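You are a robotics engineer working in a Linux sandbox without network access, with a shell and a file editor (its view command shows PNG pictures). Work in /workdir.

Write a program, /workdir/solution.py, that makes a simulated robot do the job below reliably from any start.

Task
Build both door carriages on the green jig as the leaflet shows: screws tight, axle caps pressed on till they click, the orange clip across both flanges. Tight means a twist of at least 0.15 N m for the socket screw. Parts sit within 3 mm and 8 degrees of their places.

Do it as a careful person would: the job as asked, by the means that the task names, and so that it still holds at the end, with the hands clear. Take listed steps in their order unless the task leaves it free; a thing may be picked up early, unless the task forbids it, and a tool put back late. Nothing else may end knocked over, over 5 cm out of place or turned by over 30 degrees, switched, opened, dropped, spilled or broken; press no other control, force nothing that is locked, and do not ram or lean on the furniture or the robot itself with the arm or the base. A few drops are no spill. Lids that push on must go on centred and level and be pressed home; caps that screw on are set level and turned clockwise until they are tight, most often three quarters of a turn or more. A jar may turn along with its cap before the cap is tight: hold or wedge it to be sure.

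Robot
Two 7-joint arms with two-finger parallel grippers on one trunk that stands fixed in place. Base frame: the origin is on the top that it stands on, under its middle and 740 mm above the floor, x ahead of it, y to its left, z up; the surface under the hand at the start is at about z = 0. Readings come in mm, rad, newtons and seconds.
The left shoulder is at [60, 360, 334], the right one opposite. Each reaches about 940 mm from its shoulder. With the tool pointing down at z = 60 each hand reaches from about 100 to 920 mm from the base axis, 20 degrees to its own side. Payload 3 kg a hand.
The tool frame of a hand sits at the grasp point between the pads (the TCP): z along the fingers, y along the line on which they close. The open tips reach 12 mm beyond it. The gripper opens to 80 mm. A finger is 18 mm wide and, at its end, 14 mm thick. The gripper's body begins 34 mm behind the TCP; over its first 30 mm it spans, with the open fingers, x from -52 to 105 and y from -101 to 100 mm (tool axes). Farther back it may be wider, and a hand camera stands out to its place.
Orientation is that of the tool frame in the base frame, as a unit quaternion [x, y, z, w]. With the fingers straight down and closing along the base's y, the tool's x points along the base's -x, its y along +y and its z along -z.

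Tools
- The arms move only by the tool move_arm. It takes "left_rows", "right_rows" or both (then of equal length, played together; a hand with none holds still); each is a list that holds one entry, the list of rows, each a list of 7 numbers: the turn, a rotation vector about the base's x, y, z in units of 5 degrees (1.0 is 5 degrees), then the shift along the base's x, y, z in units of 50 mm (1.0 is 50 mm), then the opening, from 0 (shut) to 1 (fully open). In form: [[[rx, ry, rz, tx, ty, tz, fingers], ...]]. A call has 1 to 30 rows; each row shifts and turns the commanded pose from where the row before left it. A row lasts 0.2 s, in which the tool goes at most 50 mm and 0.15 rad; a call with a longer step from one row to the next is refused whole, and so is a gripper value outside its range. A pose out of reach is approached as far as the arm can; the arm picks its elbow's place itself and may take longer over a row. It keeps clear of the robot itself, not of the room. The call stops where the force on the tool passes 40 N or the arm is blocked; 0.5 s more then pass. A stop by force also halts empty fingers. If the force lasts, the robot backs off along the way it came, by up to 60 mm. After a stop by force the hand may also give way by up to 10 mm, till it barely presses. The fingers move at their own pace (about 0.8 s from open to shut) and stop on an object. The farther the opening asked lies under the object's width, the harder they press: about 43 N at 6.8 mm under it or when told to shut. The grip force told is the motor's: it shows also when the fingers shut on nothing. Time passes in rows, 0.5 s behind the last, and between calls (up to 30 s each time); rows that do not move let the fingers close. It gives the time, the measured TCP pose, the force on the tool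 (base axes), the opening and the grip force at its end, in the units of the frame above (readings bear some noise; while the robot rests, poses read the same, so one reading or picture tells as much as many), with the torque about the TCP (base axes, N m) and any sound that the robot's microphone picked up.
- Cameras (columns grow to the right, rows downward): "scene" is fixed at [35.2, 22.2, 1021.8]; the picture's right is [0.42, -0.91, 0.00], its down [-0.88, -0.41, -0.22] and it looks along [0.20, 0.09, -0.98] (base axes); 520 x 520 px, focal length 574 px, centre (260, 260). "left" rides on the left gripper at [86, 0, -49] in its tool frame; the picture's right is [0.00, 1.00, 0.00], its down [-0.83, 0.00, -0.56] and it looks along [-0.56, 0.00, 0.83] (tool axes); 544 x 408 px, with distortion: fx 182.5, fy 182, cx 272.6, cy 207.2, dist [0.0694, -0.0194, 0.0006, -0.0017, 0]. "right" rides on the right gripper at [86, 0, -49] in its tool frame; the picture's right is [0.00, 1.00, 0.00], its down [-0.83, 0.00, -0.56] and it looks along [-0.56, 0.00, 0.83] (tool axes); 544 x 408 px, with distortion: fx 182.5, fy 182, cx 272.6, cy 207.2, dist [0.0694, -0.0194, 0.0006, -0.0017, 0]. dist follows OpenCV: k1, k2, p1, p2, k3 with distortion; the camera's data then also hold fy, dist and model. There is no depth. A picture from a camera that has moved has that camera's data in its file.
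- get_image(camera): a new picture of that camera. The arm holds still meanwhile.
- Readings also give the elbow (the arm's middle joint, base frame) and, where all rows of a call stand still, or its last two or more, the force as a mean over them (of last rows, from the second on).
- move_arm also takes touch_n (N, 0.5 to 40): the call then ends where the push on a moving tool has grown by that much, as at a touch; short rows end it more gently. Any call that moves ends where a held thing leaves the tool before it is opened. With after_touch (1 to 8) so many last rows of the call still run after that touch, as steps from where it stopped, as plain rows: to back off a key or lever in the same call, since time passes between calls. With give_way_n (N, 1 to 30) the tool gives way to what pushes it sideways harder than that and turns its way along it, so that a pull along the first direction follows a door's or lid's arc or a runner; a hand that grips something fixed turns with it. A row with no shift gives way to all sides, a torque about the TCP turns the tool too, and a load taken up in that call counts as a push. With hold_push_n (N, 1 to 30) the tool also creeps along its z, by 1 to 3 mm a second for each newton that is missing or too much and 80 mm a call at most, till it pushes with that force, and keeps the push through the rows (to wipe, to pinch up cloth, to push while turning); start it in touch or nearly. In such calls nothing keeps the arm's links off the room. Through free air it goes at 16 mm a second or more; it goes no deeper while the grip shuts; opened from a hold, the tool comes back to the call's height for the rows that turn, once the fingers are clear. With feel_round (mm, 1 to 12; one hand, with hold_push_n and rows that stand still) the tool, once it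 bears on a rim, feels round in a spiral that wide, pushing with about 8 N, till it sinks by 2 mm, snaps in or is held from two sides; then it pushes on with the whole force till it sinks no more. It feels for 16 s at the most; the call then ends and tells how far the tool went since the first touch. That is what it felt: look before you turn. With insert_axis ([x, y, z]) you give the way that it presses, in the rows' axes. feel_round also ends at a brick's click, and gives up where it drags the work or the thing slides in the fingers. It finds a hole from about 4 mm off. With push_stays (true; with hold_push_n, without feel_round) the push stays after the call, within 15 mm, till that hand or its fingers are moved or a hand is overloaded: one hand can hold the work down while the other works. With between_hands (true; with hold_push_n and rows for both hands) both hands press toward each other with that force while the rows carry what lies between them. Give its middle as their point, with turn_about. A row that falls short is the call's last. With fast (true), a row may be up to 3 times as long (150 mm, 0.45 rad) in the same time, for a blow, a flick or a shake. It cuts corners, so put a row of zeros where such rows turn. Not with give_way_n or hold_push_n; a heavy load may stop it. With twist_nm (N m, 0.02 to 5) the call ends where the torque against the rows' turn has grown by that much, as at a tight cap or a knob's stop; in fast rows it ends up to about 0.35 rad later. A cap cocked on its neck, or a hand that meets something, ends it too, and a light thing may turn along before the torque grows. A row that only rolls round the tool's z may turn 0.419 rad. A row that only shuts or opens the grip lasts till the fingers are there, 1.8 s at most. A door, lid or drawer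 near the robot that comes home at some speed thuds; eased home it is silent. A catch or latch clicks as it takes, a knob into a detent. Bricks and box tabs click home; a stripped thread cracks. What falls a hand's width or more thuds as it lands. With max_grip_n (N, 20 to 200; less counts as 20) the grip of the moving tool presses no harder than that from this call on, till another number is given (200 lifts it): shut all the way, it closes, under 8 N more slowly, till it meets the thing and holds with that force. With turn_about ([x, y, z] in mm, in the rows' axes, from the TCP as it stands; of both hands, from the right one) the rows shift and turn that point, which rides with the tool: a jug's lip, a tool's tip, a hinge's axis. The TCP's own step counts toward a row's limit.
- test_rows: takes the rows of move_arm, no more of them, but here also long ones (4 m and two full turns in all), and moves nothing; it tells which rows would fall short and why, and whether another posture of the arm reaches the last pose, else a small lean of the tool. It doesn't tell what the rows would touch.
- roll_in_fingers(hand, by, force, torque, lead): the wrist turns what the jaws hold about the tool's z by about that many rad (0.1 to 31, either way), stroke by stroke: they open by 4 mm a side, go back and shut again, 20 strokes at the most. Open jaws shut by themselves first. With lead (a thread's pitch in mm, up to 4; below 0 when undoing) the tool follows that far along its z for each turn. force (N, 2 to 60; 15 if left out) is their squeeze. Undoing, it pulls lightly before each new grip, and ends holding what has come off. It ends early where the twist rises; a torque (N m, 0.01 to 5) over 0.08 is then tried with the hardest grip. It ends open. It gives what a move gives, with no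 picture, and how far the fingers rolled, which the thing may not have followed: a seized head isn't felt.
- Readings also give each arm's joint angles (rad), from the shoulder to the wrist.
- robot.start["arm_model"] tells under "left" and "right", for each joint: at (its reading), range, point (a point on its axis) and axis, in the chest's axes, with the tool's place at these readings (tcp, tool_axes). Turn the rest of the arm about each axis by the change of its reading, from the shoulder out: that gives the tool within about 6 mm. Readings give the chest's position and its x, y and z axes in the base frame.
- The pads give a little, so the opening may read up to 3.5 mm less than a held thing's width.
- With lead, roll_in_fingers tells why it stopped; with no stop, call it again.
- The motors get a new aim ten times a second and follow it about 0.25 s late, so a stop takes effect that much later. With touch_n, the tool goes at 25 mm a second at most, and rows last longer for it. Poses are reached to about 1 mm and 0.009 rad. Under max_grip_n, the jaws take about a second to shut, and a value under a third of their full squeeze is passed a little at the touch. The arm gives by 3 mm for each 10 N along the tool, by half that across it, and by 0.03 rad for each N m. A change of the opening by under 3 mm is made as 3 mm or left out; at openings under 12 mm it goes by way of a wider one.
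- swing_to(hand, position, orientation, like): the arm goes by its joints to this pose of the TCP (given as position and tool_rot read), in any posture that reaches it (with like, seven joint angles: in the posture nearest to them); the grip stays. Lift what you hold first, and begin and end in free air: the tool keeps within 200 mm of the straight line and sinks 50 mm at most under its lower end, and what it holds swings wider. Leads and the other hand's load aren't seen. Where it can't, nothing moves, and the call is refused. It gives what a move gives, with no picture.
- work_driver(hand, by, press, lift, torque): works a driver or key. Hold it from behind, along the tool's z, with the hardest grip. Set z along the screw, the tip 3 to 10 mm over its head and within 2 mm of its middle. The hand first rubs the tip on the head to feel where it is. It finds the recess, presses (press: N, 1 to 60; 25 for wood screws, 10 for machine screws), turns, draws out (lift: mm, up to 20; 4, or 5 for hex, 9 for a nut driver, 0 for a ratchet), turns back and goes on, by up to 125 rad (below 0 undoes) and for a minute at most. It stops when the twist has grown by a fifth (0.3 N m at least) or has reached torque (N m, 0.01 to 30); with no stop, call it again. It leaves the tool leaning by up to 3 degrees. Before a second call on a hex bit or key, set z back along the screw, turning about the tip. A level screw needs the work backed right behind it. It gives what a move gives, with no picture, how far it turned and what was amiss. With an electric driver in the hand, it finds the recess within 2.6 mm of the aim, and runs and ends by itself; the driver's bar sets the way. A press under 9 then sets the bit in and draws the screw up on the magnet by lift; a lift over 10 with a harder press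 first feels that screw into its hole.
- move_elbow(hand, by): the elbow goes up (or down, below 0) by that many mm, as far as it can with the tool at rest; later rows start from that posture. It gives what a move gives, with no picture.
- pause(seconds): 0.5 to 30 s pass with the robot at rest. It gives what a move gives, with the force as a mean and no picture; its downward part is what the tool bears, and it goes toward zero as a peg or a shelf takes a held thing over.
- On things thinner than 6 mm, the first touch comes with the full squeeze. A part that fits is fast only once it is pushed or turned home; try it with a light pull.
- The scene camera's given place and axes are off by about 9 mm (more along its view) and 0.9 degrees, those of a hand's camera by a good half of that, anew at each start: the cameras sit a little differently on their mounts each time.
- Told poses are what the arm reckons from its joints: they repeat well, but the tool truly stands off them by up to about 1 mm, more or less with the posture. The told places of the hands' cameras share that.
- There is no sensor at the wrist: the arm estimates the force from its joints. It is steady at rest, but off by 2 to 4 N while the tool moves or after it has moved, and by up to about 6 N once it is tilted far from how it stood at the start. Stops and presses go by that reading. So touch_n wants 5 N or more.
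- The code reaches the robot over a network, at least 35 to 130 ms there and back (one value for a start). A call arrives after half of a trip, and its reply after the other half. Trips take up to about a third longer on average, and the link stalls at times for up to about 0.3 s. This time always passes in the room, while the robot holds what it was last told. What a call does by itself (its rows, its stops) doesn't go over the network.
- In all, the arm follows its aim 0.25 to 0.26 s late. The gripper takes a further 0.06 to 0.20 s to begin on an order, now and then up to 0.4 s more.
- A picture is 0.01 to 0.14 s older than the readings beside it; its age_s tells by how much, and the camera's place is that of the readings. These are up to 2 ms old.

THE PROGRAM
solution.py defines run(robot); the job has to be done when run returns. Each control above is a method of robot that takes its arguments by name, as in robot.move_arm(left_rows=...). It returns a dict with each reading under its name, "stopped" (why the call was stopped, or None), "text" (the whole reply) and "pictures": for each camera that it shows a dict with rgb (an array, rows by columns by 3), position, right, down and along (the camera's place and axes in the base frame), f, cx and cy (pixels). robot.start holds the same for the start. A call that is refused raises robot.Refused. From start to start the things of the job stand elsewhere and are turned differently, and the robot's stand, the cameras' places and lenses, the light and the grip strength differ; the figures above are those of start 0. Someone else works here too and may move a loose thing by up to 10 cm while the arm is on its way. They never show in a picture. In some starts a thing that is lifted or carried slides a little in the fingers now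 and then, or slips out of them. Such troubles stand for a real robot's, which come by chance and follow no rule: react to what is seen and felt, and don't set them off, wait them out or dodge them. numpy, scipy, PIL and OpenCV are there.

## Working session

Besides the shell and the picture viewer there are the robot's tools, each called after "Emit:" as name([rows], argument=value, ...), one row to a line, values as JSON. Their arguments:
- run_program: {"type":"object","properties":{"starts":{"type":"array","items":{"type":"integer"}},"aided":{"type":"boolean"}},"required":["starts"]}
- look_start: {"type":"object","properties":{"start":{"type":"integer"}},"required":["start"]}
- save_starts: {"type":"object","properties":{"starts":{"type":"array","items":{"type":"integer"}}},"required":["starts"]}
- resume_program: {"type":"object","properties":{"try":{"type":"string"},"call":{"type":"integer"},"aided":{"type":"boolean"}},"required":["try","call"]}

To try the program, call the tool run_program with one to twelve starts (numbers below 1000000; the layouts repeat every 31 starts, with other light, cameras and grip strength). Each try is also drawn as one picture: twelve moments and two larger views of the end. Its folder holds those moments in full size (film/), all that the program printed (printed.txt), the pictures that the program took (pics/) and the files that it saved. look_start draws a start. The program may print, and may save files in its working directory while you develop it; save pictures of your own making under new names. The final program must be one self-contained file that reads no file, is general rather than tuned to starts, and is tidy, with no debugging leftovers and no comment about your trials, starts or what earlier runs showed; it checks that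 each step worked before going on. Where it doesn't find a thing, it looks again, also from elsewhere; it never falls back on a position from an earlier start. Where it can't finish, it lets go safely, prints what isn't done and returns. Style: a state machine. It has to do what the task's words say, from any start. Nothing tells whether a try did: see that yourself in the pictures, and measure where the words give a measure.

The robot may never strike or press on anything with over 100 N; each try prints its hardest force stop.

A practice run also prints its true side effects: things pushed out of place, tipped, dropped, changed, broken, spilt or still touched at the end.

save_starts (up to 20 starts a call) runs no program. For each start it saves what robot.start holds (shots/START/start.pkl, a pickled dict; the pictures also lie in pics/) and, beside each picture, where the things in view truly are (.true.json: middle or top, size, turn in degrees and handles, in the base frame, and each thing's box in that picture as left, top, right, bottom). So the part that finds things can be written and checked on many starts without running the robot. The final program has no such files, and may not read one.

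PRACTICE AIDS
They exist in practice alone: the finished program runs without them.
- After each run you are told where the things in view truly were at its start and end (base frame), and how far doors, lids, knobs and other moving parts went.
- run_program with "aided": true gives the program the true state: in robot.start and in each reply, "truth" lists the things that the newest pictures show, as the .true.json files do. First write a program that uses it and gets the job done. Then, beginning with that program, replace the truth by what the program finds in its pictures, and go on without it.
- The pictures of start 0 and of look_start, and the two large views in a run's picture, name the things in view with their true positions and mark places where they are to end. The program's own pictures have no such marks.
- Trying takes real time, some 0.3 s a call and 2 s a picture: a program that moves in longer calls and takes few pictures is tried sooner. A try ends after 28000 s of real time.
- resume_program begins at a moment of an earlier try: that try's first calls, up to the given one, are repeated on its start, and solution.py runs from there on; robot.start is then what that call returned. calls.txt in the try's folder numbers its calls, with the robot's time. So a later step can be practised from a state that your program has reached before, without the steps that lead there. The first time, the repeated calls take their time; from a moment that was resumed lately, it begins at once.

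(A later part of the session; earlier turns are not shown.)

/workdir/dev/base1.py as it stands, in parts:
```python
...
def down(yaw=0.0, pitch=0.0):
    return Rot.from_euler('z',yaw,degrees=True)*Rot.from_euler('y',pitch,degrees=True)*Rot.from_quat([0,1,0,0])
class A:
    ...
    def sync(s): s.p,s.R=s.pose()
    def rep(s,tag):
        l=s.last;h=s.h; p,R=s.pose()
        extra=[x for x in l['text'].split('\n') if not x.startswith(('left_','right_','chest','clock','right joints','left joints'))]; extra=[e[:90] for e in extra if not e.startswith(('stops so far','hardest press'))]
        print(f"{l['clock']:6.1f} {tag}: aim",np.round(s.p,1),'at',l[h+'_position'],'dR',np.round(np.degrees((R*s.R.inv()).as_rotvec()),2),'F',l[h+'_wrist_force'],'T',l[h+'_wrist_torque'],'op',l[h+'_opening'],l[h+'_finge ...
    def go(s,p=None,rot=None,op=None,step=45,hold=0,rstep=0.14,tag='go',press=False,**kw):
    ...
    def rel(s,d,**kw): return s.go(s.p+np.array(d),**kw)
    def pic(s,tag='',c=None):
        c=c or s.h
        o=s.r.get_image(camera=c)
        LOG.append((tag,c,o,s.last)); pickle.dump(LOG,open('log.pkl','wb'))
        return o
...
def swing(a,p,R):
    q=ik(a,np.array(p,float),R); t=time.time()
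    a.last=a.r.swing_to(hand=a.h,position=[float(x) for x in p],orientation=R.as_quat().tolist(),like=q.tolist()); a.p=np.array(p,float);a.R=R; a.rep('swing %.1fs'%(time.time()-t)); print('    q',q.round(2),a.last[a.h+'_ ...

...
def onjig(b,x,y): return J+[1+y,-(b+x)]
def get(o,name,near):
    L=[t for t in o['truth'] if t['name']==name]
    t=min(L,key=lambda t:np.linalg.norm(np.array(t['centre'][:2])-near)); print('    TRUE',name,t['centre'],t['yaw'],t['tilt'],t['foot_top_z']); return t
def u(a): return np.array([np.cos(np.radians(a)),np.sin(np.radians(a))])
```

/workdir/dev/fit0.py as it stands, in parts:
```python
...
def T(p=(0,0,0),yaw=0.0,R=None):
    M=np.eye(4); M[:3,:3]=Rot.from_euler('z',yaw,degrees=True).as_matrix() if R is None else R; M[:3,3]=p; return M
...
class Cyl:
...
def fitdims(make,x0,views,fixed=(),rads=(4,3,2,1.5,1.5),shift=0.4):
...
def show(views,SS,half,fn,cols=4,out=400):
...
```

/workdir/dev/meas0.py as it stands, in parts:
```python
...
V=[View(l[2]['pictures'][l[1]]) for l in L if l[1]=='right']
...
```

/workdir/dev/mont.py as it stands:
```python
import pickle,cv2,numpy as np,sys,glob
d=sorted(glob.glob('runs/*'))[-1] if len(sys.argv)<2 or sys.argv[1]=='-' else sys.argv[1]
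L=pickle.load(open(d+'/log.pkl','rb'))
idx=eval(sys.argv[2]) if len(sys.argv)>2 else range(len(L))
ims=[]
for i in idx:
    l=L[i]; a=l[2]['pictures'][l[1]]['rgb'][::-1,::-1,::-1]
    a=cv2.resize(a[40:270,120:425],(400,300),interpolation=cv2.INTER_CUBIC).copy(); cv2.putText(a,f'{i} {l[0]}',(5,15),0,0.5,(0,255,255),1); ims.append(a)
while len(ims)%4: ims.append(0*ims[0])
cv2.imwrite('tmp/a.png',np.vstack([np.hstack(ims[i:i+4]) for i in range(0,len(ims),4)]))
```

Emit:
run_program(starts=[31], aided=true)

```text
start 31: the program ran to its end; ended at 40 s after 30 calls; force stops 0; side effects: none; picture: runs/011_start31/film.png
truly, at the start (base frame, mm): roller bracket middle [404.0, 149.0, 13.0], turned 7.0 degrees; anti-jump block middle [440.0, 8.0, 11.0], turned -119.0 degrees; door wheel middle [171.0, 408.0, 6.0], turned -71.0 degrees; door wheel middle [114.0, 156.0, 6.0], turned 113.0 degrees; roller bracket middle [483.0, 411.0, 13.0], turned -24.0 degrees; anti-jump block middle [259.0, -195.0, 11.0], turned 147.0 degrees; door wheel middle [323.0, 513.0, 6.0], turned -16.0 degrees; door wheel middle [185.0, 267.0, 6.0], turned 18.0 degrees; pair clip middle [112.0, -17.0, 9.0], turned 62.0 degrees; socket screw middle [398.0, -57.0, 5.0], turned -107.0 degrees; axle cap middle [18.0, -170.0, 6.0], turned -62.0 degrees; axle cap middle [89.0, -105.0, 6.0], turned 14.0 degrees; socket screw middle [336.0, -25.0, 5.0], turned -139.0 degrees; axle cap middle [351.0, -168.0, 6.0], turned 144.0 degrees; axle cap middle [356.0, -90.0, 6.0], turned -47.0 degrees; leaflet middle [601.0, 89.0, 133.0], turned -90.0 degrees
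truly, at the end (base frame, mm): roller bracket middle [266.0, 5.0, 31.0], turned -90.0 degrees; anti-jump block middle [273.0, 5.0, 33.0], turned -90.0 degrees; door wheel middle [171.0, 408.0, 6.0], turned -71.0 degrees; door wheel middle [114.0, 156.0, 6.0], turned 113.0 degrees; roller bracket middle [483.0, 411.0, 13.0], turned -24.0 degrees; anti-jump block middle [259.0, -195.0, 11.0], turned 147.0 degrees; door wheel middle [323.0, 513.0, 6.0], turned -16.0 degrees; door wheel middle [185.0, 267.0, 6.0], turned 18.0 degrees; pair clip middle [112.0, -17.0, 9.0], turned 62.0 degrees; socket screw middle [398.0, -57.0, 5.0], turned -107.0 degrees; axle cap middle [18.0, -170.0, 6.0], turned -62.0 degrees; socket screw middle [336.0, -25.0, 5.0], turned -139.0 degrees; axle cap middle [351.0, -168.0, 6.0], turned 144.0 degrees; axle cap middle [356.0, -90.0, 6.0], turned -47.0 degrees; leaflet middle [601.0, 89.0, 133.0], turned -90.0 degrees; screw holder middle [290.0, -337.0, 16.0], turned -109.0 degrees
0] -90.0 0 [32.0, 58.0]
  18.8 TOUCH: aim [234.3   4.2  35. ] at [233.9, 4.9, 47.3] dR [-0.   -0.16  0.  ] F [1.5, 1.6, -2.1] T [0.02, -0.04, 0.04] op 4.0 39.1 ['stopped in row 6 (right hand): the force on the tool changed by as much as was asked; the ']
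  20.0 go: aim [233.9   4.9  47.3] at [233.9, 4.9, 47.3] dR [0. 0. 0.] F [1.4, 1.8, -2.0] T [0.02, -0.04, 0.05] op 4.0 38.5 []
    TRUE roller bracket [266.0, 4.0, 41.0] -90.0 0 [27.0, 54.0]
  21.2 go: aim [233.9   4.9  47.3] at [233.6, 4.2, 47.4] dR [0. 0. 0.] F [1.2, 0.5, -0.7] T [-0.05, 0.01, 0.04] op 19.8 0.1 []
  22.4 go: aim [233.9   4.9 107.3] at [233.6, 4.3, 107.1] dR [0. 0. 0.] F [0.5, 0.9, -0.2] T [-0.01, 0.08, -0.01] op 19.8 0.0 []
    TRUE roller bracket [266.0, 5.0, 31.0] -90.0 0 [18.0, 44.0]
  26.4 go: aim [439.3   7.4  70. ] at [439.1, 7.5, 69.2] dR [ 0.22 -0.06  0.04] F [-0.2, 1.2, -0.3] T [-0.13, -0.09, 0.0] op 40.0 0.1 []
    TRUE anti-jump block [440.0, 8.0, 11.0] -119.0 0 [0.0, 22.0]
  27.9 go: aim [439.3   7.4  16. ] at [438.8, 7.5, 15.9] dR [ 0.22 -0.06  0.15] F [0.6, -0.2, -1.2] T [0.1, -0.05, 0.07] op 40.0 0.0 []
  29.2 grip: aim [439.3   7.4  16. ] at [438.8, 7.5, 15.7] dR [ 0.33 -0.09  0.15] F [0.5, -0.1, -1.2] T [0.1, -0.06, 0.07] op 21.2 38.9 []
  30.9 go: aim [439.3   7.4  80. ] at [439.0, 7.4, 79.5] dR [ 0.22 -0.06  0.15] F [1.2, 1.1, -1.6] T [-0.04, 0.07, 0.03] op 21.2 39.3 []
  32.6 go: aim [273.    4.2  80. ] at [272.6, 4.2, 80.0] dR [ 0.11  0.   -0.23] F [1.4, -1.1, -0.9] T [0.12, 0.08, 0.03] op 21.2 39.6 []
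  33.6 go: aim [273.    4.2  48. ] at [272.5, 4.6, 48.0] dR [ 0.11 -0.11 -0.34] F [-0.4, -0.1, -1.2] T [0.09, -0.13, -0.04] op 21.2 38.7 []
    TRUE anti-jump block [273.0, 5.0, 43.0] -90.0 0 [32.0, 54.0]
  36.0 TOUCH: aim [273.    4.2  35. ] at [272.6, 4.4, 37.8] dR [ 0.11  0.   -0.23] F [-0.1, -1.2, 2.1] T [0.19, -0.03, -0.11] op 21.2 39.4 ['stopped in row 7 (right hand): the force on the tool changed by as much as was asked; the ']
  37.2 go: aim [272.6   4.4  37.8] at [272.6, 4.4, 37.8] dR [ 0.    0.   -0.11] F [-0.5, -0.5, 0.3] T [0.18, -0.09, -0.13] op 21.2 38.7 []
    TRUE anti-jump block [273.0, 5.0, 33.0] -90.0 0 [22.0, 44.0]
  38.9 go: aim [272.6   4.4  37.8] at [272.5, 4.4, 37.8] dR [ 0.    0.   -0.11] F [-0.1, -0.6, 0.0] T [0.18, -0.07, -0.13] op 28.4 0.0 []
  40.0 go: aim [272.6   4.4  87.8] at [272.5, 4.2, 87.8] dR [ 0.11 -0.11 -0.  ] F [0.2, 0.7, -0.8] T [-0.04, -0.08, 0.05] op 28.4 0.0 []
    TRUE anti-jump block [273.0, 5.0, 33.0] -90.0 0 [22.0, 44.0]
```

```bash
cd /workdir; d=$(ls -d runs/* | tail -1); sed -e 's/dR.*F /F /' $d/printed.txt | cut -c1-230 | head -12; tail -3 $d/calls.txt; python3 dev/mont.py
```

```text
   1.4 go: aim [400. -50. 250.] at [399.6, -50.4, 249.6] F [0.3, 1.1, -0.6] T [-0.09, -0.03, 0.06] op 79.9 0.0 []
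   6.3 swing 2.8s: aim [407.  116.6 150. ] at [407.4, 116.6, 149.9] F [0.3, 1.9, -0.7] T [-0.22, -0.14, 0.04] op 79.9 0.1 []
    q [ 0.94  0.37 -0.    2.07 -0.    0.7  -2.31] [0.878, 0.375, 0.065, 2.07, -0.035, 0.702, -2.292]
   7.6 go: aim [407.  116.6  60. ] at [406.7, 116.2, 60.6] F [-1.0, 0.9, 1.6] T [-0.08, -0.19, 0.02] op 24.8 0.0 []
   8.8 go: aim [407.  116.6  20. ] at [407.0, 116.8, 19.5] F [0.4, -0.2, 1.1] T [0.07, -0.03, 0.04] op 24.8 0.1 []
   9.8 grip: aim [407.  116.6  20. ] at [407.1, 116.8, 19.7] F [-0.6, -1.0, 4.6] T [0.03, 0.27, 0.07] op 4.0 39.4 []
  11.5 go: aim [407.  116.6  70. ] at [407.1, 115.9, 69.7] F [-0.5, 1.4, -4.1] T [-0.18, -0.09, 0.07] op 4.0 38.5 []
  15.8 go: aim [234.3   4.2  70. ] at [233.3, 4.0, 70.2] F [0.0, 2.3, -3.5] T [-0.11, 0.14, -0.07] op 4.0 39.5 []
  16.8 go: aim [234.3   4.2  52. ] at [233.3, 4.0, 52.2] F [0.1, 0.7, -4.1] T [0.04, 0.0, 0.13] op 4.0 38.3 []
    TRUE roller bracket [265.0, 3.0, 45.0] -90.0 0 [32.0, 58.0]
  18.8 TOUCH: aim [234.3   4.2  35. ] at [233.9, 4.9, 47.3] F [1.5, 1.6, -2.1] T [0.02, -0.04, 0.04] op 4.0 39.1 ['stopped in row 6 (right hand): the force on the tool changed by as much as was asked; the ']
  20.0 go: aim [233.9   4.9  47.3] at [233.9, 4.9, 47.3] F [1.4, 1.8, -2.0] T [0.02, -0.04, 0.05] op 4.0 38.5 []
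28 38.9 s move_arm
29 40.0 s move_arm
30 40.1 s get_image
```

View /workdir/tmp/a.png

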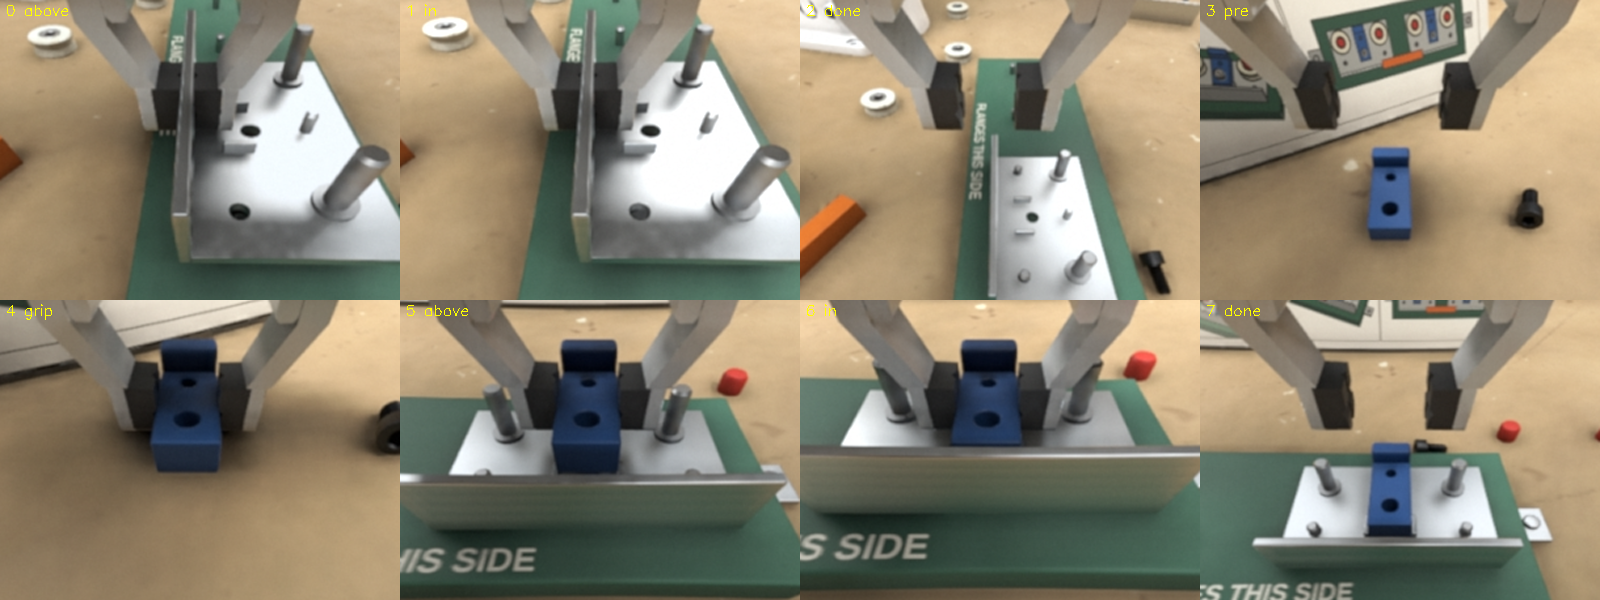

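```bash
cd /workdir; cat > tmp/f.py <<'EOF'
import sys; sys.path.insert(0,'dev')
from fit0 import *
from meas0 import V
def sc(x,y,yaw,z,tilt,hr,hh,sr): return [Cyl(0,0,hr,13-hh,13),Cyl(0,0,sr,-13,13-hh)],T((x,y,z),R=(Rot.from_euler('z',yaw,degrees=True)*Rot.from_euler('y',tilt,degrees=True)).as_matrix())
vs=[V[k] for k in (22,23,19,10)]
c=show(vs,fitdims(sc,dict(x=336,y=-25,yaw=92,z=5.3,tilt=79,hr=6.5,hh=8,sr=4),vs,fixed=('z','tilt','hr','hh','sr')),22,None)
cv2.imwrite('tmp/a.png',c)
EOF
python3 tmp/f.py
cat dev/base1.py > solution.py; cat >> solution.py <<'EOF'

def run(robot):
    a=A(robot,'right')
    al=95; c=np.array([336,-25,5.3]); ax=np.r_[u(al)*np.sin(np.radians(79)),np.cos(np.radians(79))]
    head=c+9*ax
    # camera on the tip side: tool x = -u(yaw) -> yaw = al
    R=down(al,45); off=np.array([-4.5,0,8.7])
    print('tool z',R.apply([0,0,1]),'x',R.apply([1,0,0]))
    g=head-R.apply(off); print(g)
    a.go([272,4,150])
    swing(a,g+[0,0,120],R)
    a.go(g+[0,0,25],op=26,hold=1); a.pic('pre')
    a.go(g,step=10,hold=1); a.pic('at')
    a.go(op=0,tag='grip'); get(a.pic('grip'),'socket screw',c[:2])
    a.go(g+[0,0,100],step=15,hold=1); get(a.pic('lift'),'socket screw',c[:2])
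    R2=down(90,-34); t=np.r_[onjig(75,0,-6.5),44]-R2.apply(off)
    a.go(t+[0,0,70],R2,hold=1); get(a.pic('turned'),'socket screw',t[:2])
    a.go(t+[0,0,20],hold=1); get(a.pic('above'),'socket screw',t[:2])
    a.go(t+[0,0,-2],step=2,touch_n=8,tag='TOUCH'); get(a.pic('in'),'socket screw',t[:2])
    a.go(op=20); get(a.pic('open'),'socket screw',t[:2])
    a.rel([0,0,50]);get(a.pic('up'),'socket screw',t[:2])
    t=onjig(75,0,-6.5)
    a.go([*t,90],down(0),hold=1);get(a.pic('top'),'socket screw',t[:2])
EOF
```

```text
{'x': 335.79, 'y': -25.78, 'yaw': 96.7, 'z': 5.3, 'tilt': 79.0, 'hr': 6.34, 'hh': 8.0, 'sr': 3.65} 0.23
```

Emit:
resume_program(try="runs/011_start31", call=29, aided=true)

```text
start 31: the program ran to its end; ended at 64 s after 22 calls; force stops 1, the hardest at 50 N; side effects: none; picture: runs/012_start31/film.png
truly, at the start (base frame, mm): roller bracket middle [404.0, 149.0, 13.0], turned 7.0 degrees; anti-jump block middle [440.0, 8.0, 11.0], turned -119.0 degrees; door wheel middle [171.0, 408.0, 6.0], turned -71.0 degrees; door wheel middle [114.0, 156.0, 6.0], turned 113.0 degrees; roller bracket middle [483.0, 411.0, 13.0], turned -24.0 degrees; anti-jump block middle [259.0, -195.0, 11.0], turned 147.0 degrees; door wheel middle [323.0, 513.0, 6.0], turned -16.0 degrees; door wheel middle [185.0, 267.0, 6.0], turned 18.0 degrees; pair clip middle [112.0, -17.0, 9.0], turned 62.0 degrees; socket screw middle [398.0, -57.0, 5.0], turned -107.0 degrees; axle cap middle [18.0, -170.0, 6.0], turned -62.0 degrees; axle cap middle [89.0, -105.0, 6.0], turned 14.0 degrees; socket screw middle [336.0, -25.0, 5.0], turned -139.0 degrees; axle cap middle [351.0, -168.0, 6.0], turned 144.0 degrees; axle cap middle [356.0, -90.0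, 6.0], turned -47.0 degrees; leaflet middle [601.0, 89.0, 133.0], turned -90.0 degrees
truly, at the end (base frame, mm): roller bracket middle [266.0, 5.0, 31.0], turned -90.0 degrees; anti-jump block middle [273.0, 5.0, 33.0], turned -90.0 degrees; door wheel middle [171.0, 408.0, 6.0], turned -71.0 degrees; door wheel middle [114.0, 156.0, 6.0], turned 113.0 degrees; roller bracket middle [483.0, 411.0, 13.0], turned -24.0 degrees; anti-jump block middle [259.0, -195.0, 11.0], turned 147.0 degrees; door wheel middle [323.0, 513.0, 6.0], turned -16.0 degrees; door wheel middle [185.0, 267.0, 6.0], turned 18.0 degrees; pair clip middle [112.0, -17.0, 9.0], turned 62.0 degrees; socket screw middle [398.0, -57.0, 5.0], turned -107.0 degrees; axle cap middle [18.0, -170.0, 6.0], turned -62.0 degrees; axle cap middle [89.0, -105.0, 6.0], turned 14.0 degrees; socket screw middle [336.0, -25.0, 5.0], turned -139.0 degrees; axle cap middle [351.0, -168.0, 6.0], turned 144.0 degrees; axle cap middle [356.0, -90.0, 6.0], turned -47.0 degrees; leaflet middle [601.0, 89.0, 133.0], turned -90.0 degrees
78]
[334.97117063 -13.24042653  16.35109047]
  41.0 go: aim [272.   4. 150.] at [271.5, 4.0, 150.2] dR [-0.11  0.   -0.11] F [1.6, 0.0, 0.6] T [0.04, 0.04, 0.14] op 28.4 0.1 []
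  43.8 swing 2.4s: aim [335.  -13.2 136.4] at [335.1, -13.3, 135.9] dR [ 0.15  0.02 -0.09] F [-0.7, 0.1, 1.5] T [0.14, -0.17, -0.02] op 28.4 0.0 []
    q [ 1.1   0.38 -0.04  2.11 -0.4   1.36 -0.36] [1.079, 0.382, -0.012, 2.11, -0.408, 1.36, -0.354]
  45.2 go: aim [335.  -13.2  41.4] at [334.3, -13.4, 41.2] dR [ 0.05 -0.09 -0.13] F [-0.1, 0.4, 1.1] T [0.12, -0.11, -0.02] op 25.2 0.1 []
  46.8 go: aim [335.  -13.2  16.4] at [337.8, -10.8, 32.3] dR [ 0.2   1.15 -0.12] F [-0.4, 1.3, 4.9] T [0.04, 0.03, -0.14] op 25.6 0.8 ['stopped in row 4 (right hand): the force on the tool passed its limit at 50 N (the reading']
  48.1 grip: aim [337.8 -10.8  32.3] at [337.9, -11.1, 31.9] dR [-0.02 -0.18 -0.01] F [0.6, 0.5, 0.1] T [0.04, -0.09, -0.11] op 0.0 27.2 []
    TRUE socket screw [336.0, -25.0, 5.0] -139.0 79 [-5.0, 16.0]
  50.3 go: aim [335.  -13.2 116.4] at [335.0, -13.5, 116.1] dR [-0.02 -0.18 -0.01] F [0.2, 1.5, -1.3] T [-0.09, -0.15, -0.06] op 0.0 27.5 []
    TRUE socket screw [336.0, -25.0, 5.0] -139.0 79 [-5.0, 16.0]
  53.6 go: aim [259.5  -4.3 118.7] at [259.8, -4.6, 118.1] dR [-0.03 -0.25 -0.58] F [1.3, 1.1, -0.3] T [-0.11, 0.19, 0.05] op 0.0 27.3 []
    TRUE socket screw [336.0, -25.0, 5.0] -139.0 79 [-5.0, 16.0]
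  55.0 go: aim [259.5  -4.3  68.7] at [259.8, -4.6, 67.3] dR [-0.03 -0.25 -0.58] F [2.3, 0.0, -2.6] T [0.17, 0.31, 0.12] op 0.0 27.3 []
    TRUE socket screw [336.0, -25.0, 5.0] -139.0 79 [-5.0, 16.0]
  57.9 TOUCH: aim [259.5  -4.3  46.7] at [260.0, -5.1, 51.3] dR [-0.13 -0.14 -0.64] F [0.7, 1.1, 1.2] T [-0.18, 0.15, 0.08] op 0.0 27.5 ['stopped in row 11 (right hand): the force on the tool changed by as much as was asked; the']
    TRUE socket screw [336.0, -25.0, 5.0] -139.0 79 [-5.0, 16.0]
  59.0 go: aim [260.   -5.1  51.3] at [260.5, -5.1, 51.4] dR [ 0.08 -0.13  0.13] F [3.7, -1.0, 0.6] T [-0.08, 0.1, 0.12] op 19.4 0.1 []
    TRUE socket screw [336.0, -25.0, 5.0] -139.0 79 [-5.0, 16.0]
  60.2 go: aim [260.   -5.1 101.3] at [259.8, -4.7, 101.4] dR [0. 0. 0.] F [0.8, 0.0, -0.9] T [0.07, 0.13, 0.02] op 20.2 0.1 []
    TRUE socket screw [336.0, -25.0, 5.0] -139.0 79 [-5.0, 16.0]
  63.7 go: aim [259.5   4.2  90. ] at [259.2, 3.7, 88.5] dR [ 0.92 -0.57  0.23] F [1.1, -0.3, 0.7] T [0.17, 0.02, 0.01] op 20.2 0.1 []
    TRUE socket screw [336.0, -25.0, 5.0] -139.0 79 [-5.0, 16.0]
```

```bash
cd /workdir; d=$(ls -d runs/* | tail -1); sed -e 's/dR.*F /F /' $d/printed.txt | cut -c1-230 | head -12; tail -3 $d/calls.txt; python3 dev/mont.py
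```

```text
tool z [ 0.06162842 -0.70441603 -0.70710678] x [ 0.06162842 -0.70441603  0.70710678]
[334.97117063 -13.24042653  16.35109047]
  41.0 go: aim [272.   4. 150.] at [271.5, 4.0, 150.2] F [1.6, 0.0, 0.6] T [0.04, 0.04, 0.14] op 28.4 0.1 []
  43.8 swing 2.4s: aim [335.  -13.2 136.4] at [335.1, -13.3, 135.9] F [-0.7, 0.1, 1.5] T [0.14, -0.17, -0.02] op 28.4 0.0 []
    q [ 1.1   0.38 -0.04  2.11 -0.4   1.36 -0.36] [1.079, 0.382, -0.012, 2.11, -0.408, 1.36, -0.354]
  45.2 go: aim [335.  -13.2  41.4] at [334.3, -13.4, 41.2] F [-0.1, 0.4, 1.1] T [0.12, -0.11, -0.02] op 25.2 0.1 []
  46.8 go: aim [335.  -13.2  16.4] at [337.8, -10.8, 32.3] F [-0.4, 1.3, 4.9] T [0.04, 0.03, -0.14] op 25.6 0.8 ['stopped in row 4 (right hand): the force on the tool passed its limit at 50 N (the reading']
  48.1 grip: aim [337.8 -10.8  32.3] at [337.9, -11.1, 31.9] F [0.6, 0.5, 0.1] T [0.04, -0.09, -0.11] op 0.0 27.2 []
    TRUE socket screw [336.0, -25.0, 5.0] -139.0 79 [-5.0, 16.0]
  50.3 go: aim [335.  -13.2 116.4] at [335.0, -13.5, 116.1] F [0.2, 1.5, -1.3] T [-0.09, -0.15, -0.06] op 0.0 27.5 []
    TRUE socket screw [336.0, -25.0, 5.0] -139.0 79 [-5.0, 16.0]
  53.6 go: aim [259.5  -4.3 118.7] at [259.8, -4.6, 118.1] F [1.3, 1.1, -0.3] T [-0.11, 0.19, 0.05] op 0.0 27.3 []
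49 60.3 s get_image
50 63.7 s move_arm
51 63.9 s get_image
```

View /workdir/tmp/a.png

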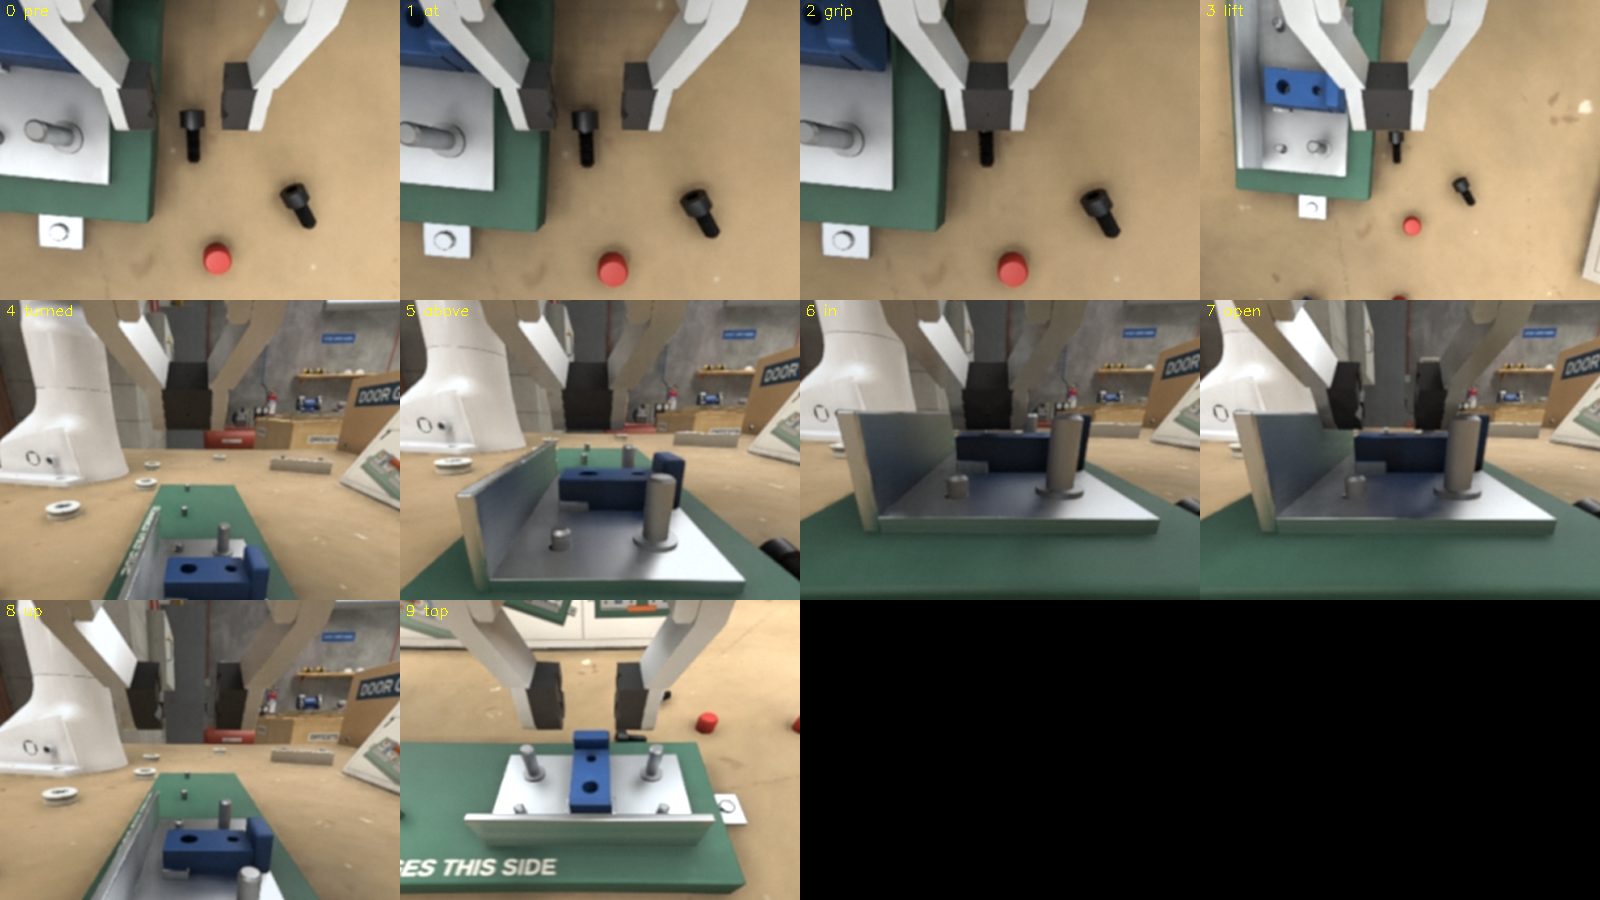

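```bash
cd /workdir; sed -i 's/x=336,y=-25,yaw=92/x=398,y=-57,yaw=120/; s/(22,23,19,10)/(22,23,24,19)/' tmp/f.py; python3 tmp/f.py
sed -i 's/al=95; c=np.array(\[336,-25,5.3\])/al=120; c=np.array([397.8,-57.3,5.3])/' solution.py
```

```text
{'x': 398.72, 'y': -55.68, 'yaw': 129.22, 'z': 5.3, 'tilt': 79.0, 'hr': 6.5, 'hh': 8.0, 'sr': 3.99} 0.23
```

Emit:
resume_program(try="runs/011_start31", call=29, aided=true)

```text
start 31: the program ran to its end; ended at 66 s after 22 calls; force stops 0; side effects: none; picture: runs/013_start31/film.png
truly, at the start (base frame, mm): roller bracket middle [404.0, 149.0, 13.0], turned 7.0 degrees; anti-jump block middle [440.0, 8.0, 11.0], turned -119.0 degrees; door wheel middle [171.0, 408.0, 6.0], turned -71.0 degrees; door wheel middle [114.0, 156.0, 6.0], turned 113.0 degrees; roller bracket middle [483.0, 411.0, 13.0], turned -24.0 degrees; anti-jump block middle [259.0, -195.0, 11.0], turned 147.0 degrees; door wheel middle [323.0, 513.0, 6.0], turned -16.0 degrees; door wheel middle [185.0, 267.0, 6.0], turned 18.0 degrees; pair clip middle [112.0, -17.0, 9.0], turned 62.0 degrees; socket screw middle [398.0, -57.0, 5.0], turned -107.0 degrees; axle cap middle [18.0, -170.0, 6.0], turned -62.0 degrees; axle cap middle [89.0, -105.0, 6.0], turned 14.0 degrees; socket screw middle [336.0, -25.0, 5.0], turned -139.0 degrees; axle cap middle [351.0, -168.0, 6.0], turned 144.0 degrees; axle cap middle [356.0, -90.0, 6.0], turned -47.0 degrees; leaflet middle [601.0, 89.0, 133.0], turned -90.0 degrees
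truly, at the end (base frame, mm): roller bracket middle [266.0, 5.0, 31.0], turned -90.0 degrees; anti-jump block middle [273.0, 5.0, 33.0], turned -90.0 degrees; door wheel middle [171.0, 408.0, 6.0], turned -71.0 degrees; door wheel middle [114.0, 156.0, 6.0], turned 113.0 degrees; roller bracket middle [483.0, 411.0, 13.0], turned -24.0 degrees; anti-jump block middle [259.0, -195.0, 11.0], turned 147.0 degrees; door wheel middle [323.0, 513.0, 6.0], turned -16.0 degrees; door wheel middle [185.0, 267.0, 6.0], turned 18.0 degrees; socket screw middle [260.0, 5.0, 35.0], turned -106.0 degrees; socket screw middle [336.0, -25.0, 5.0], turned -139.0 degrees; axle cap middle [351.0, -168.0, 6.0], turned 144.0 degrees; axle cap middle [356.0, -90.0, 6.0], turned -47.0 degrees; leaflet middle [601.0, 89.0, 133.0], turned -90.0 degrees; screw holder middle [290.0, -337.0, 16.0], turned -109.0 degrees; hex key middle [274.0, -384.0, 54.0], turned -109.0 degrees
tool z [ 0.35355339 -0.61237244 -0.70710678] x [ 0.35355339 -0.61237244  0.70710678]
[391.89775343 -47.07700907  16.35109047]
  41.0 go: aim [272.   4. 150.] at [271.5, 4.0, 150.2] dR [-0.11  0.   -0.11] F [1.6, 0.0, 0.6] T [0.04, 0.04, 0.14] op 28.4 0.1 []
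  44.1 swing 2.5s: aim [391.9 -47.1 136.4] at [391.9, -46.8, 136.0] dR [-0.17  0.14  0.01] F [0.6, 0.9, 1.2] T [-0.05, -0.04, -0.14] op 28.4 0.0 []
    q [ 1.04  0.28 -0.05  2.29 -0.76  1.12 -0.57] [1.023, 0.286, -0.035, 2.286, -0.763, 1.129, -0.571]
  45.5 go: aim [391.9 -47.1  41.4] at [391.6, -47.5, 40.8] dR [-0.18  0.03 -0.06] F [0.5, 1.5, 0.1] T [-0.06, -0.05, -0.04] op 25.2 0.1 []
  47.1 go: aim [391.9 -47.1  16.4] at [392.1, -46.8, 16.3] dR [-0.18  0.03 -0.06] F [0.0, 1.3, 1.3] T [0.04, 0.04, -0.09] op 25.2 0.1 []
  48.5 grip: aim [391.9 -47.1  16.4] at [392.1, -46.8, 16.3] dR [-0.18  0.03 -0.06] F [0.0, 1.3, 1.5] T [0.06, 0.04, -0.09] op 11.9 39.3 []
    TRUE socket screw [399.0, -57.0, 5.0] -115.0 79 [-5.0, 16.0]
  50.8 go: aim [391.9 -47.1 116.4] at [392.3, -47.1, 116.4] dR [-0.18  0.03 -0.06] F [-1.3, 1.2, 0.8] T [0.03, -0.09, -0.07] op 11.9 38.9 []
    TRUE socket screw [399.0, -58.0, 105.0] -115.0 79 [95.0, 116.0]
  54.3 go: aim [259.5  -4.3 118.7] at [260.2, -4.7, 118.6] dR [0.03 0.08 0.28] F [-0.1, -0.1, -2.5] T [0.24, 0.05, -0.11] op 11.9 38.9 []
    TRUE socket screw [261.0, 4.0, 104.0] -106.0 2 [91.0, 118.0]
  55.7 go: aim [259.5  -4.3  68.7] at [260.3, -4.3, 68.4] dR [0.03 0.08 0.28] F [1.8, -1.5, -0.4] T [0.16, 0.34, 0.16] op 11.9 39.1 []
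    TRUE socket screw [261.0, 4.0, 54.0] -106.0 2 [41.0, 67.0]
  58.7 TOUCH: aim [259.5  -4.3  46.7] at [260.6, -4.2, 51.2] dR [0.03 0.08 0.28] F [0.2, -0.1, 1.1] T [0.0, 0.09, 0.11] op 11.9 38.5 ['stopped in row 11 (right hand): the force on the tool changed by as much as was asked; the']
    TRUE socket screw [261.0, 4.0, 37.0] -106.0 2 [24.0, 50.0]
  59.9 go: aim [260.6  -4.2  51.2] at [260.6, -4.1, 51.3] dR [-0.05 -0.05 -0.1 ] F [2.6, -0.8, 0.4] T [0.0, 0.07, 0.13] op 19.4 0.2 []
    TRUE socket screw [260.0, 5.0, 35.0] -106.0 0 [22.0, 48.0]
  61.0 go: aim [260.6  -4.2 101.2] at [259.6, -4.2, 101.3] dR [-0.05 -0.01 -0.26] F [1.4, 1.4, 0.5] T [-0.2, 0.17, 0.09] op 19.8 0.0 []
    TRUE socket screw [260.0, 5.0, 35.0] -106.0 0 [22.0, 48.0]
  66.0 go: aim [259.5   4.2  90. ] at [258.3, 4.3, 90.5] dR [-0.23  0.   -0.34] F [0.8, -0.6, -1.1] T [0.03, 0.04, 0.03] op 19.8 0.1 []
    TRUE socket screw [260.0, 5.0, 35.0] -106.0 0 [22.0, 48.0]
```

```bash
cd /workdir; d=$(ls -d runs/* | tail -1); tail -3 $d/calls.txt; python3 dev/mont.py
```

```text
49 61.2 s get_image
50 66.0 s move_arm
51 66.1 s get_image
```

View /workdir/tmp/a.png

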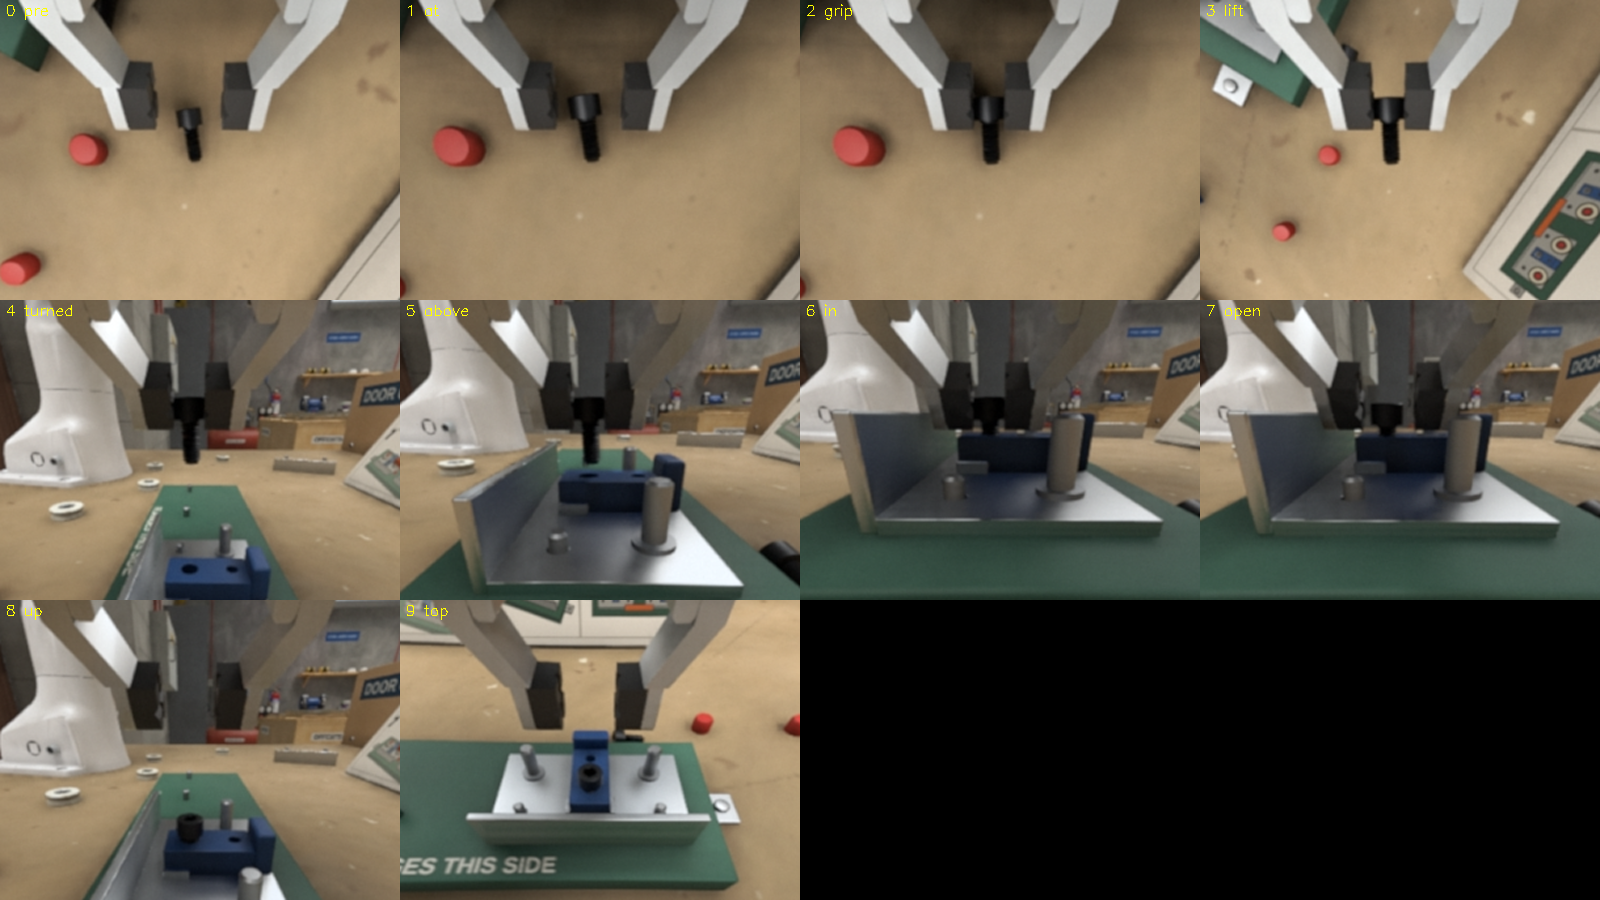

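```bash
cd /workdir; cat dev/base1.py > solution.py; cat >> solution.py <<'EOF'

def run(robot):
    a=A(robot,'right')
    t=onjig(75,0,-6.5)
    a.go([*t,70],down(0),op=22,hold=1)
    a.go([*t,54],hold=1); a.pic('at')
    for k in range(3):
        a.last=robot.roll_in_fingers(hand='right',by=31,force=20,torque=0.3,lead=1.25); a.sync(); a.rep('roll')
        print(a.last['text'][-700:]); print({k:v for k,v in a.last.items() if not k.startswith(('left','right','text','chest','truth'))})
        get(a.pic('r'),'socket screw',t)
EOF
```

```text
(no output)
```

Emit:
resume_program(try="runs/013_start31", call=50, aided=true)

```text
start 31: the program ran to its end; ended at 158 s after 9 calls; force stops 1, the hardest at 40 N; side effects: none; picture: runs/014_start31/film.png
truly, at the start (base frame, mm): roller bracket middle [404.0, 149.0, 13.0], turned 7.0 degrees; anti-jump block middle [440.0, 8.0, 11.0], turned -119.0 degrees; door wheel middle [171.0, 408.0, 6.0], turned -71.0 degrees; door wheel middle [114.0, 156.0, 6.0], turned 113.0 degrees; roller bracket middle [483.0, 411.0, 13.0], turned -24.0 degrees; anti-jump block middle [259.0, -195.0, 11.0], turned 147.0 degrees; door wheel middle [323.0, 513.0, 6.0], turned -16.0 degrees; door wheel middle [185.0, 267.0, 6.0], turned 18.0 degrees; pair clip middle [112.0, -17.0, 9.0], turned 62.0 degrees; socket screw middle [398.0, -57.0, 5.0], turned -107.0 degrees; axle cap middle [18.0, -170.0, 6.0], turned -62.0 degrees; axle cap middle [89.0, -105.0, 6.0], turned 14.0 degrees; socket screw middle [336.0, -25.0, 5.0], turned -139.0 degrees; axle cap middle [351.0, -168.0, 6.0], turned 144.0 degrees; axle cap middle [356.0, -90.0, 6.0], turned -47.0 degrees; leaflet middle [601.0, 89.0, 133.0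], turned -90.0 degrees
truly, at the end (base frame, mm): roller bracket middle [267.0, 6.0, 31.0], turned -90.0 degrees; anti-jump block middle [274.0, 6.0, 33.0], turned -88.0 degrees; door wheel middle [171.0, 408.0, 6.0], turned -71.0 degrees; door wheel middle [114.0, 156.0, 6.0], turned 113.0 degrees; roller bracket middle [483.0, 411.0, 13.0], turned -24.0 degrees; door wheel middle [323.0, 513.0, 6.0], turned -16.0 degrees; door wheel middle [185.0, 267.0, 6.0], turned 18.0 degrees; pair clip middle [112.0, -17.0, 9.0], turned 62.0 degrees; socket screw middle [260.0, 5.0, 32.0], turned 63.0 degrees; axle cap middle [18.0, -170.0, 6.0], turned -62.0 degrees; axle cap middle [89.0, -105.0, 6.0], turned 14.0 degrees; socket screw middle [336.0, -25.0, 5.0], turned -139.0 degrees; axle cap middle [356.0, -90.0, 6.0], turned -47.0 degrees; leaflet middle [601.0, 89.0, 133.0], turned -90.0 degrees
 are from after the stop); the commanded pose is now the measured one', 'clock': 85.8, 'stops so far': '1, the hardest at 40 N', 'fingers rolled': 1.065, 'strokes': 2, 'pictures': {}}
    TRUE socket screw [260.0, 5.0, 35.0] -163.0 0 [22.0, 48.0]
 155.3 roll: aim [260.2   3.4  57.6] at [260.2, 3.4, 57.6] dR [0. 0. 0.] F [1.0, 1.1, -1.6] T [0.01, -0.01, 0.07] op 0.0 7.2 ['fingers rolled: 15.184', 'strokes: 6', 'stopped: the grip shut on nothing']
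1]
left_opening: 79.9
left_finger_force: 0.0
left_joint angles: [-0.342, -0.724, 0.033, 2.766, 0.026, 1.1, -0.328]
left_elbow: [-78.0, 307.9, 625.1]
right_position: [260.2, 3.4, 57.6]
right_tool_rot: [0.723, -0.691, -0.004, -0.002]
right_wrist_force: [1.0, 1.1, -1.6]
right_mean force: [-0.21, 1.06, 0.01]
right_wrist_torque: [0.01, -0.01, 0.07]
right_opening: 0.0
right_finger_force: 7.2
right_joint angles: [0.953, 0.253, 0.096, 2.662, -0.073, 0.223, -0.499]
right_elbow: [146.0, -226.2, 619.0]
chest position: [-0.1, 0.1, 334.0]
chest axes: [[1.0, 0.0, 0.0], [0.0, 1.0, 0.0], [0.0, 0.0, 1.0]]
stops so far: 1, the hardest at 40 N
fingers rolled: 15.184
strokes: 6
stopped: the grip shut on nothing
{'stopped': 'the grip shut on nothing', 'clock': 155.3, 'stops so far': '1, the hardest at 40 N', 'fingers rolled': 15.184, 'strokes': 6, 'pictures': {}}
    TRUE socket screw [260.0, 5.0, 32.0] 63.0 0 [19.0, 45.0]
 157.6 roll: aim [260.3   3.5  57.7] at [260.3, 3.5, 57.7] dR [0. 0. 0.] F [1.0, 1.2, -1.7] T [0.0, -0.02, 0.06] op 0.0 7.0 ['fingers rolled: 0.0', 'strokes: 0', 'stopped: the jaws are shut, and hold nothing']
ft_opening: 79.9
left_finger_force: 0.0
left_joint angles: [-0.342, -0.724, 0.033, 2.766, 0.026, 1.1, -0.328]
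left_elbow: [-78.0, 307.9, 625.1]
right_position: [260.3, 3.5, 57.7]
right_tool_rot: [0.723, -0.691, -0.004, -0.002]
right_wrist_force: [1.0, 1.2, -1.7]
right_mean force: [0.95, 1.2, -1.63]
right_wrist_torque: [0.0, -0.02, 0.06]
right_opening: 0.0
right_finger_force: 7.0
right_joint angles: [0.953, 0.253, 0.096, 2.66, -0.073, 0.223, -0.499]
right_elbow: [146.0, -226.2, 619.0]
chest position: [-0.1, 0.1, 334.0]
chest axes: [[1.0, 0.0, 0.0], [0.0, 1.0, 0.0], [0.0, 0.0, 1.0]]
stops so far: 1, the hardest at 40 N
fingers rolled: 0.0
strokes: 0
stopped: the jaws are shut, and hold nothing
{'stopped': 'the jaws are shut, and hold nothing', 'clock': 157.6, 'stops so far': '1, the hardest at 40 N', 'fingers rolled': 0.0, 'strokes': 0, 'pictures': {}}
    TRUE socket screw [260.0, 5.0, 32.0] 63.0 0 [19.0, 45.0]
```

```bash
cd /workdir; d=$(ls -d runs/* | tail -1); cat $d/printed.txt | cut -c1-400 | head -30; tail -8 $d/calls.txt; python3 dev/mont.py
```

```text
  67.0 go: aim [259.5   4.2  70. ] at [259.9, 4.3, 69.9] dR [-0.23  0.    0.23] F [0.8, 0.7, -1.2] T [0.01, 0.01, 0.04] op 22.7 0.1 []
  68.0 go: aim [259.5   4.2  54. ] at [259.9, 4.4, 54.2] dR [-0.23  0.    0.23] F [1.5, 0.8, -1.0] T [0.03, 0.13, -0.01] op 22.7 0.0 []
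  85.8 roll: aim [257.1   8.6  55.9] at [257.1, 8.6, 55.9] dR [0. 0. 0.] F [-4.6, 1.0, -2.0] T [0.1, -0.19, 0.04] op 40.0 0.2 ['stopped: the force on the tool passed its limit at 40 N (the readings are from after the s', 'fingers rolled: 1.065', 'strokes: 2']
 [-0.342, -0.724, 0.033, 2.766, 0.026, 1.1, -0.328]
left_elbow: [-78.0, 307.9, 625.1]
right_position: [257.1, 8.6, 55.9]
right_tool_rot: [-0.549, 0.836, 0.01, -0.003]
right_wrist_force: [-4.6, 1.0, -2.0]
right_wrist_torque: [0.1, -0.19, 0.04]
right_opening: 40.0
right_finger_force: 0.2
right_joint angles: [1.642, 0.307, -0.456, 2.62, 0.574, 0.283, -0.511]
right_elbow: [84.0, -192.1, 612.9]
chest position: [-0.1, 0.1, 334.0]
chest axes: [[1.0, 0.0, 0.0], [0.0, 1.0, 0.0], [0.0, 0.0, 1.0]]
stops so far: 1, the hardest at 40 N
stopped: the force on the tool passed its limit at 40 N (the readings are from after the stop); the commanded pose is now the measured one
fingers rolled: 1.065
strokes: 2
{'stopped': 'the force on the tool passed its limit at 40 N (the readings are from after the stop); the commanded pose is now the measured one', 'clock': 85.8, 'stops so far': '1, the hardest at 40 N', 'fingers rolled': 1.065, 'strokes': 2, 'pictures': {}}
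    TRUE socket screw [260.0, 5.0, 35.0] -163.0 0 [22.0, 48.0]
 155.3 roll: aim [260.2   3.4  57.6] at [260.2, 3.4, 57.6] dR [0. 0. 0.] F [1.0, 1.1, -1.6] T [0.01, -0.01, 0.07] op 0.0 7.2 ['fingers rolled: 15.184', 'strokes: 6', 'stopped: the grip shut on nothing']
1]
left_opening: 79.9
left_finger_force: 0.0
left_joint angles: [-0.342, -0.724, 0.033, 2.766, 0.026, 1.1, -0.328]
left_elbow: [-78.0, 307.9, 625.1]
right_position: [260.2, 3.4, 57.6]
right_tool_rot: [0.723, -0.691, -0.004, -0.002]
right_wrist_force: [1.0, 1.1, -1.6]
52 68.0 s move_arm
53 68.1 s get_image
54 85.8 s roll_in_fingers
55 85.9 s get_image
56 155.3 s roll_in_fingers
57 155.4 s get_image
58 157.6 s roll_in_fingers
59 157.7 s get_image
```

```bash
cd /workdir; cat dev/base1.py > solution.py; cat >> solution.py <<'EOF'

def run(robot):
    a=A(robot,'right')
    t=onjig(75,0,-6.5)+[0.3,0.5]
    a.go([*t,70],down(40),op=20,hold=1)
    a.go([*t,53],hold=1)
    rep=a.rep
    for k in range(20):
        z=max(53-0.28*k,50)
        a.rep=lambda tag:None
        a.go([*t,z],down(40),op=19,rstep=0.4 if k==0 else 0.14)
        a.go(op=0)
        T0=a.last['right_wrist_torque'][2]; t0=a.last['clock']
        a.go(rot=down(-40),rstep=0.35,twist_nm=0.35); l=a.last
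        e=(Rot.from_quat(l['right_tool_rot'])*down().inv()).as_euler('ZYX',degrees=True)[0]
        print(k,l['clock'],round(l['clock']-t0,1),l['right_position'],round(e),'F',l['right_wrist_force'],'T',T0,l['right_wrist_torque'][2],l['right_opening'],l['right_finger_force'],(l['stopped'] or '')[:90],[x for x in l['text'].split('\n') if 'sound' in x or 'heard' in x])
        if k>=13 or k%4==0: get(a.pic('r'),'socket screw',t)
        a.go(op=19)
EOF
```

```text
(no output)
```

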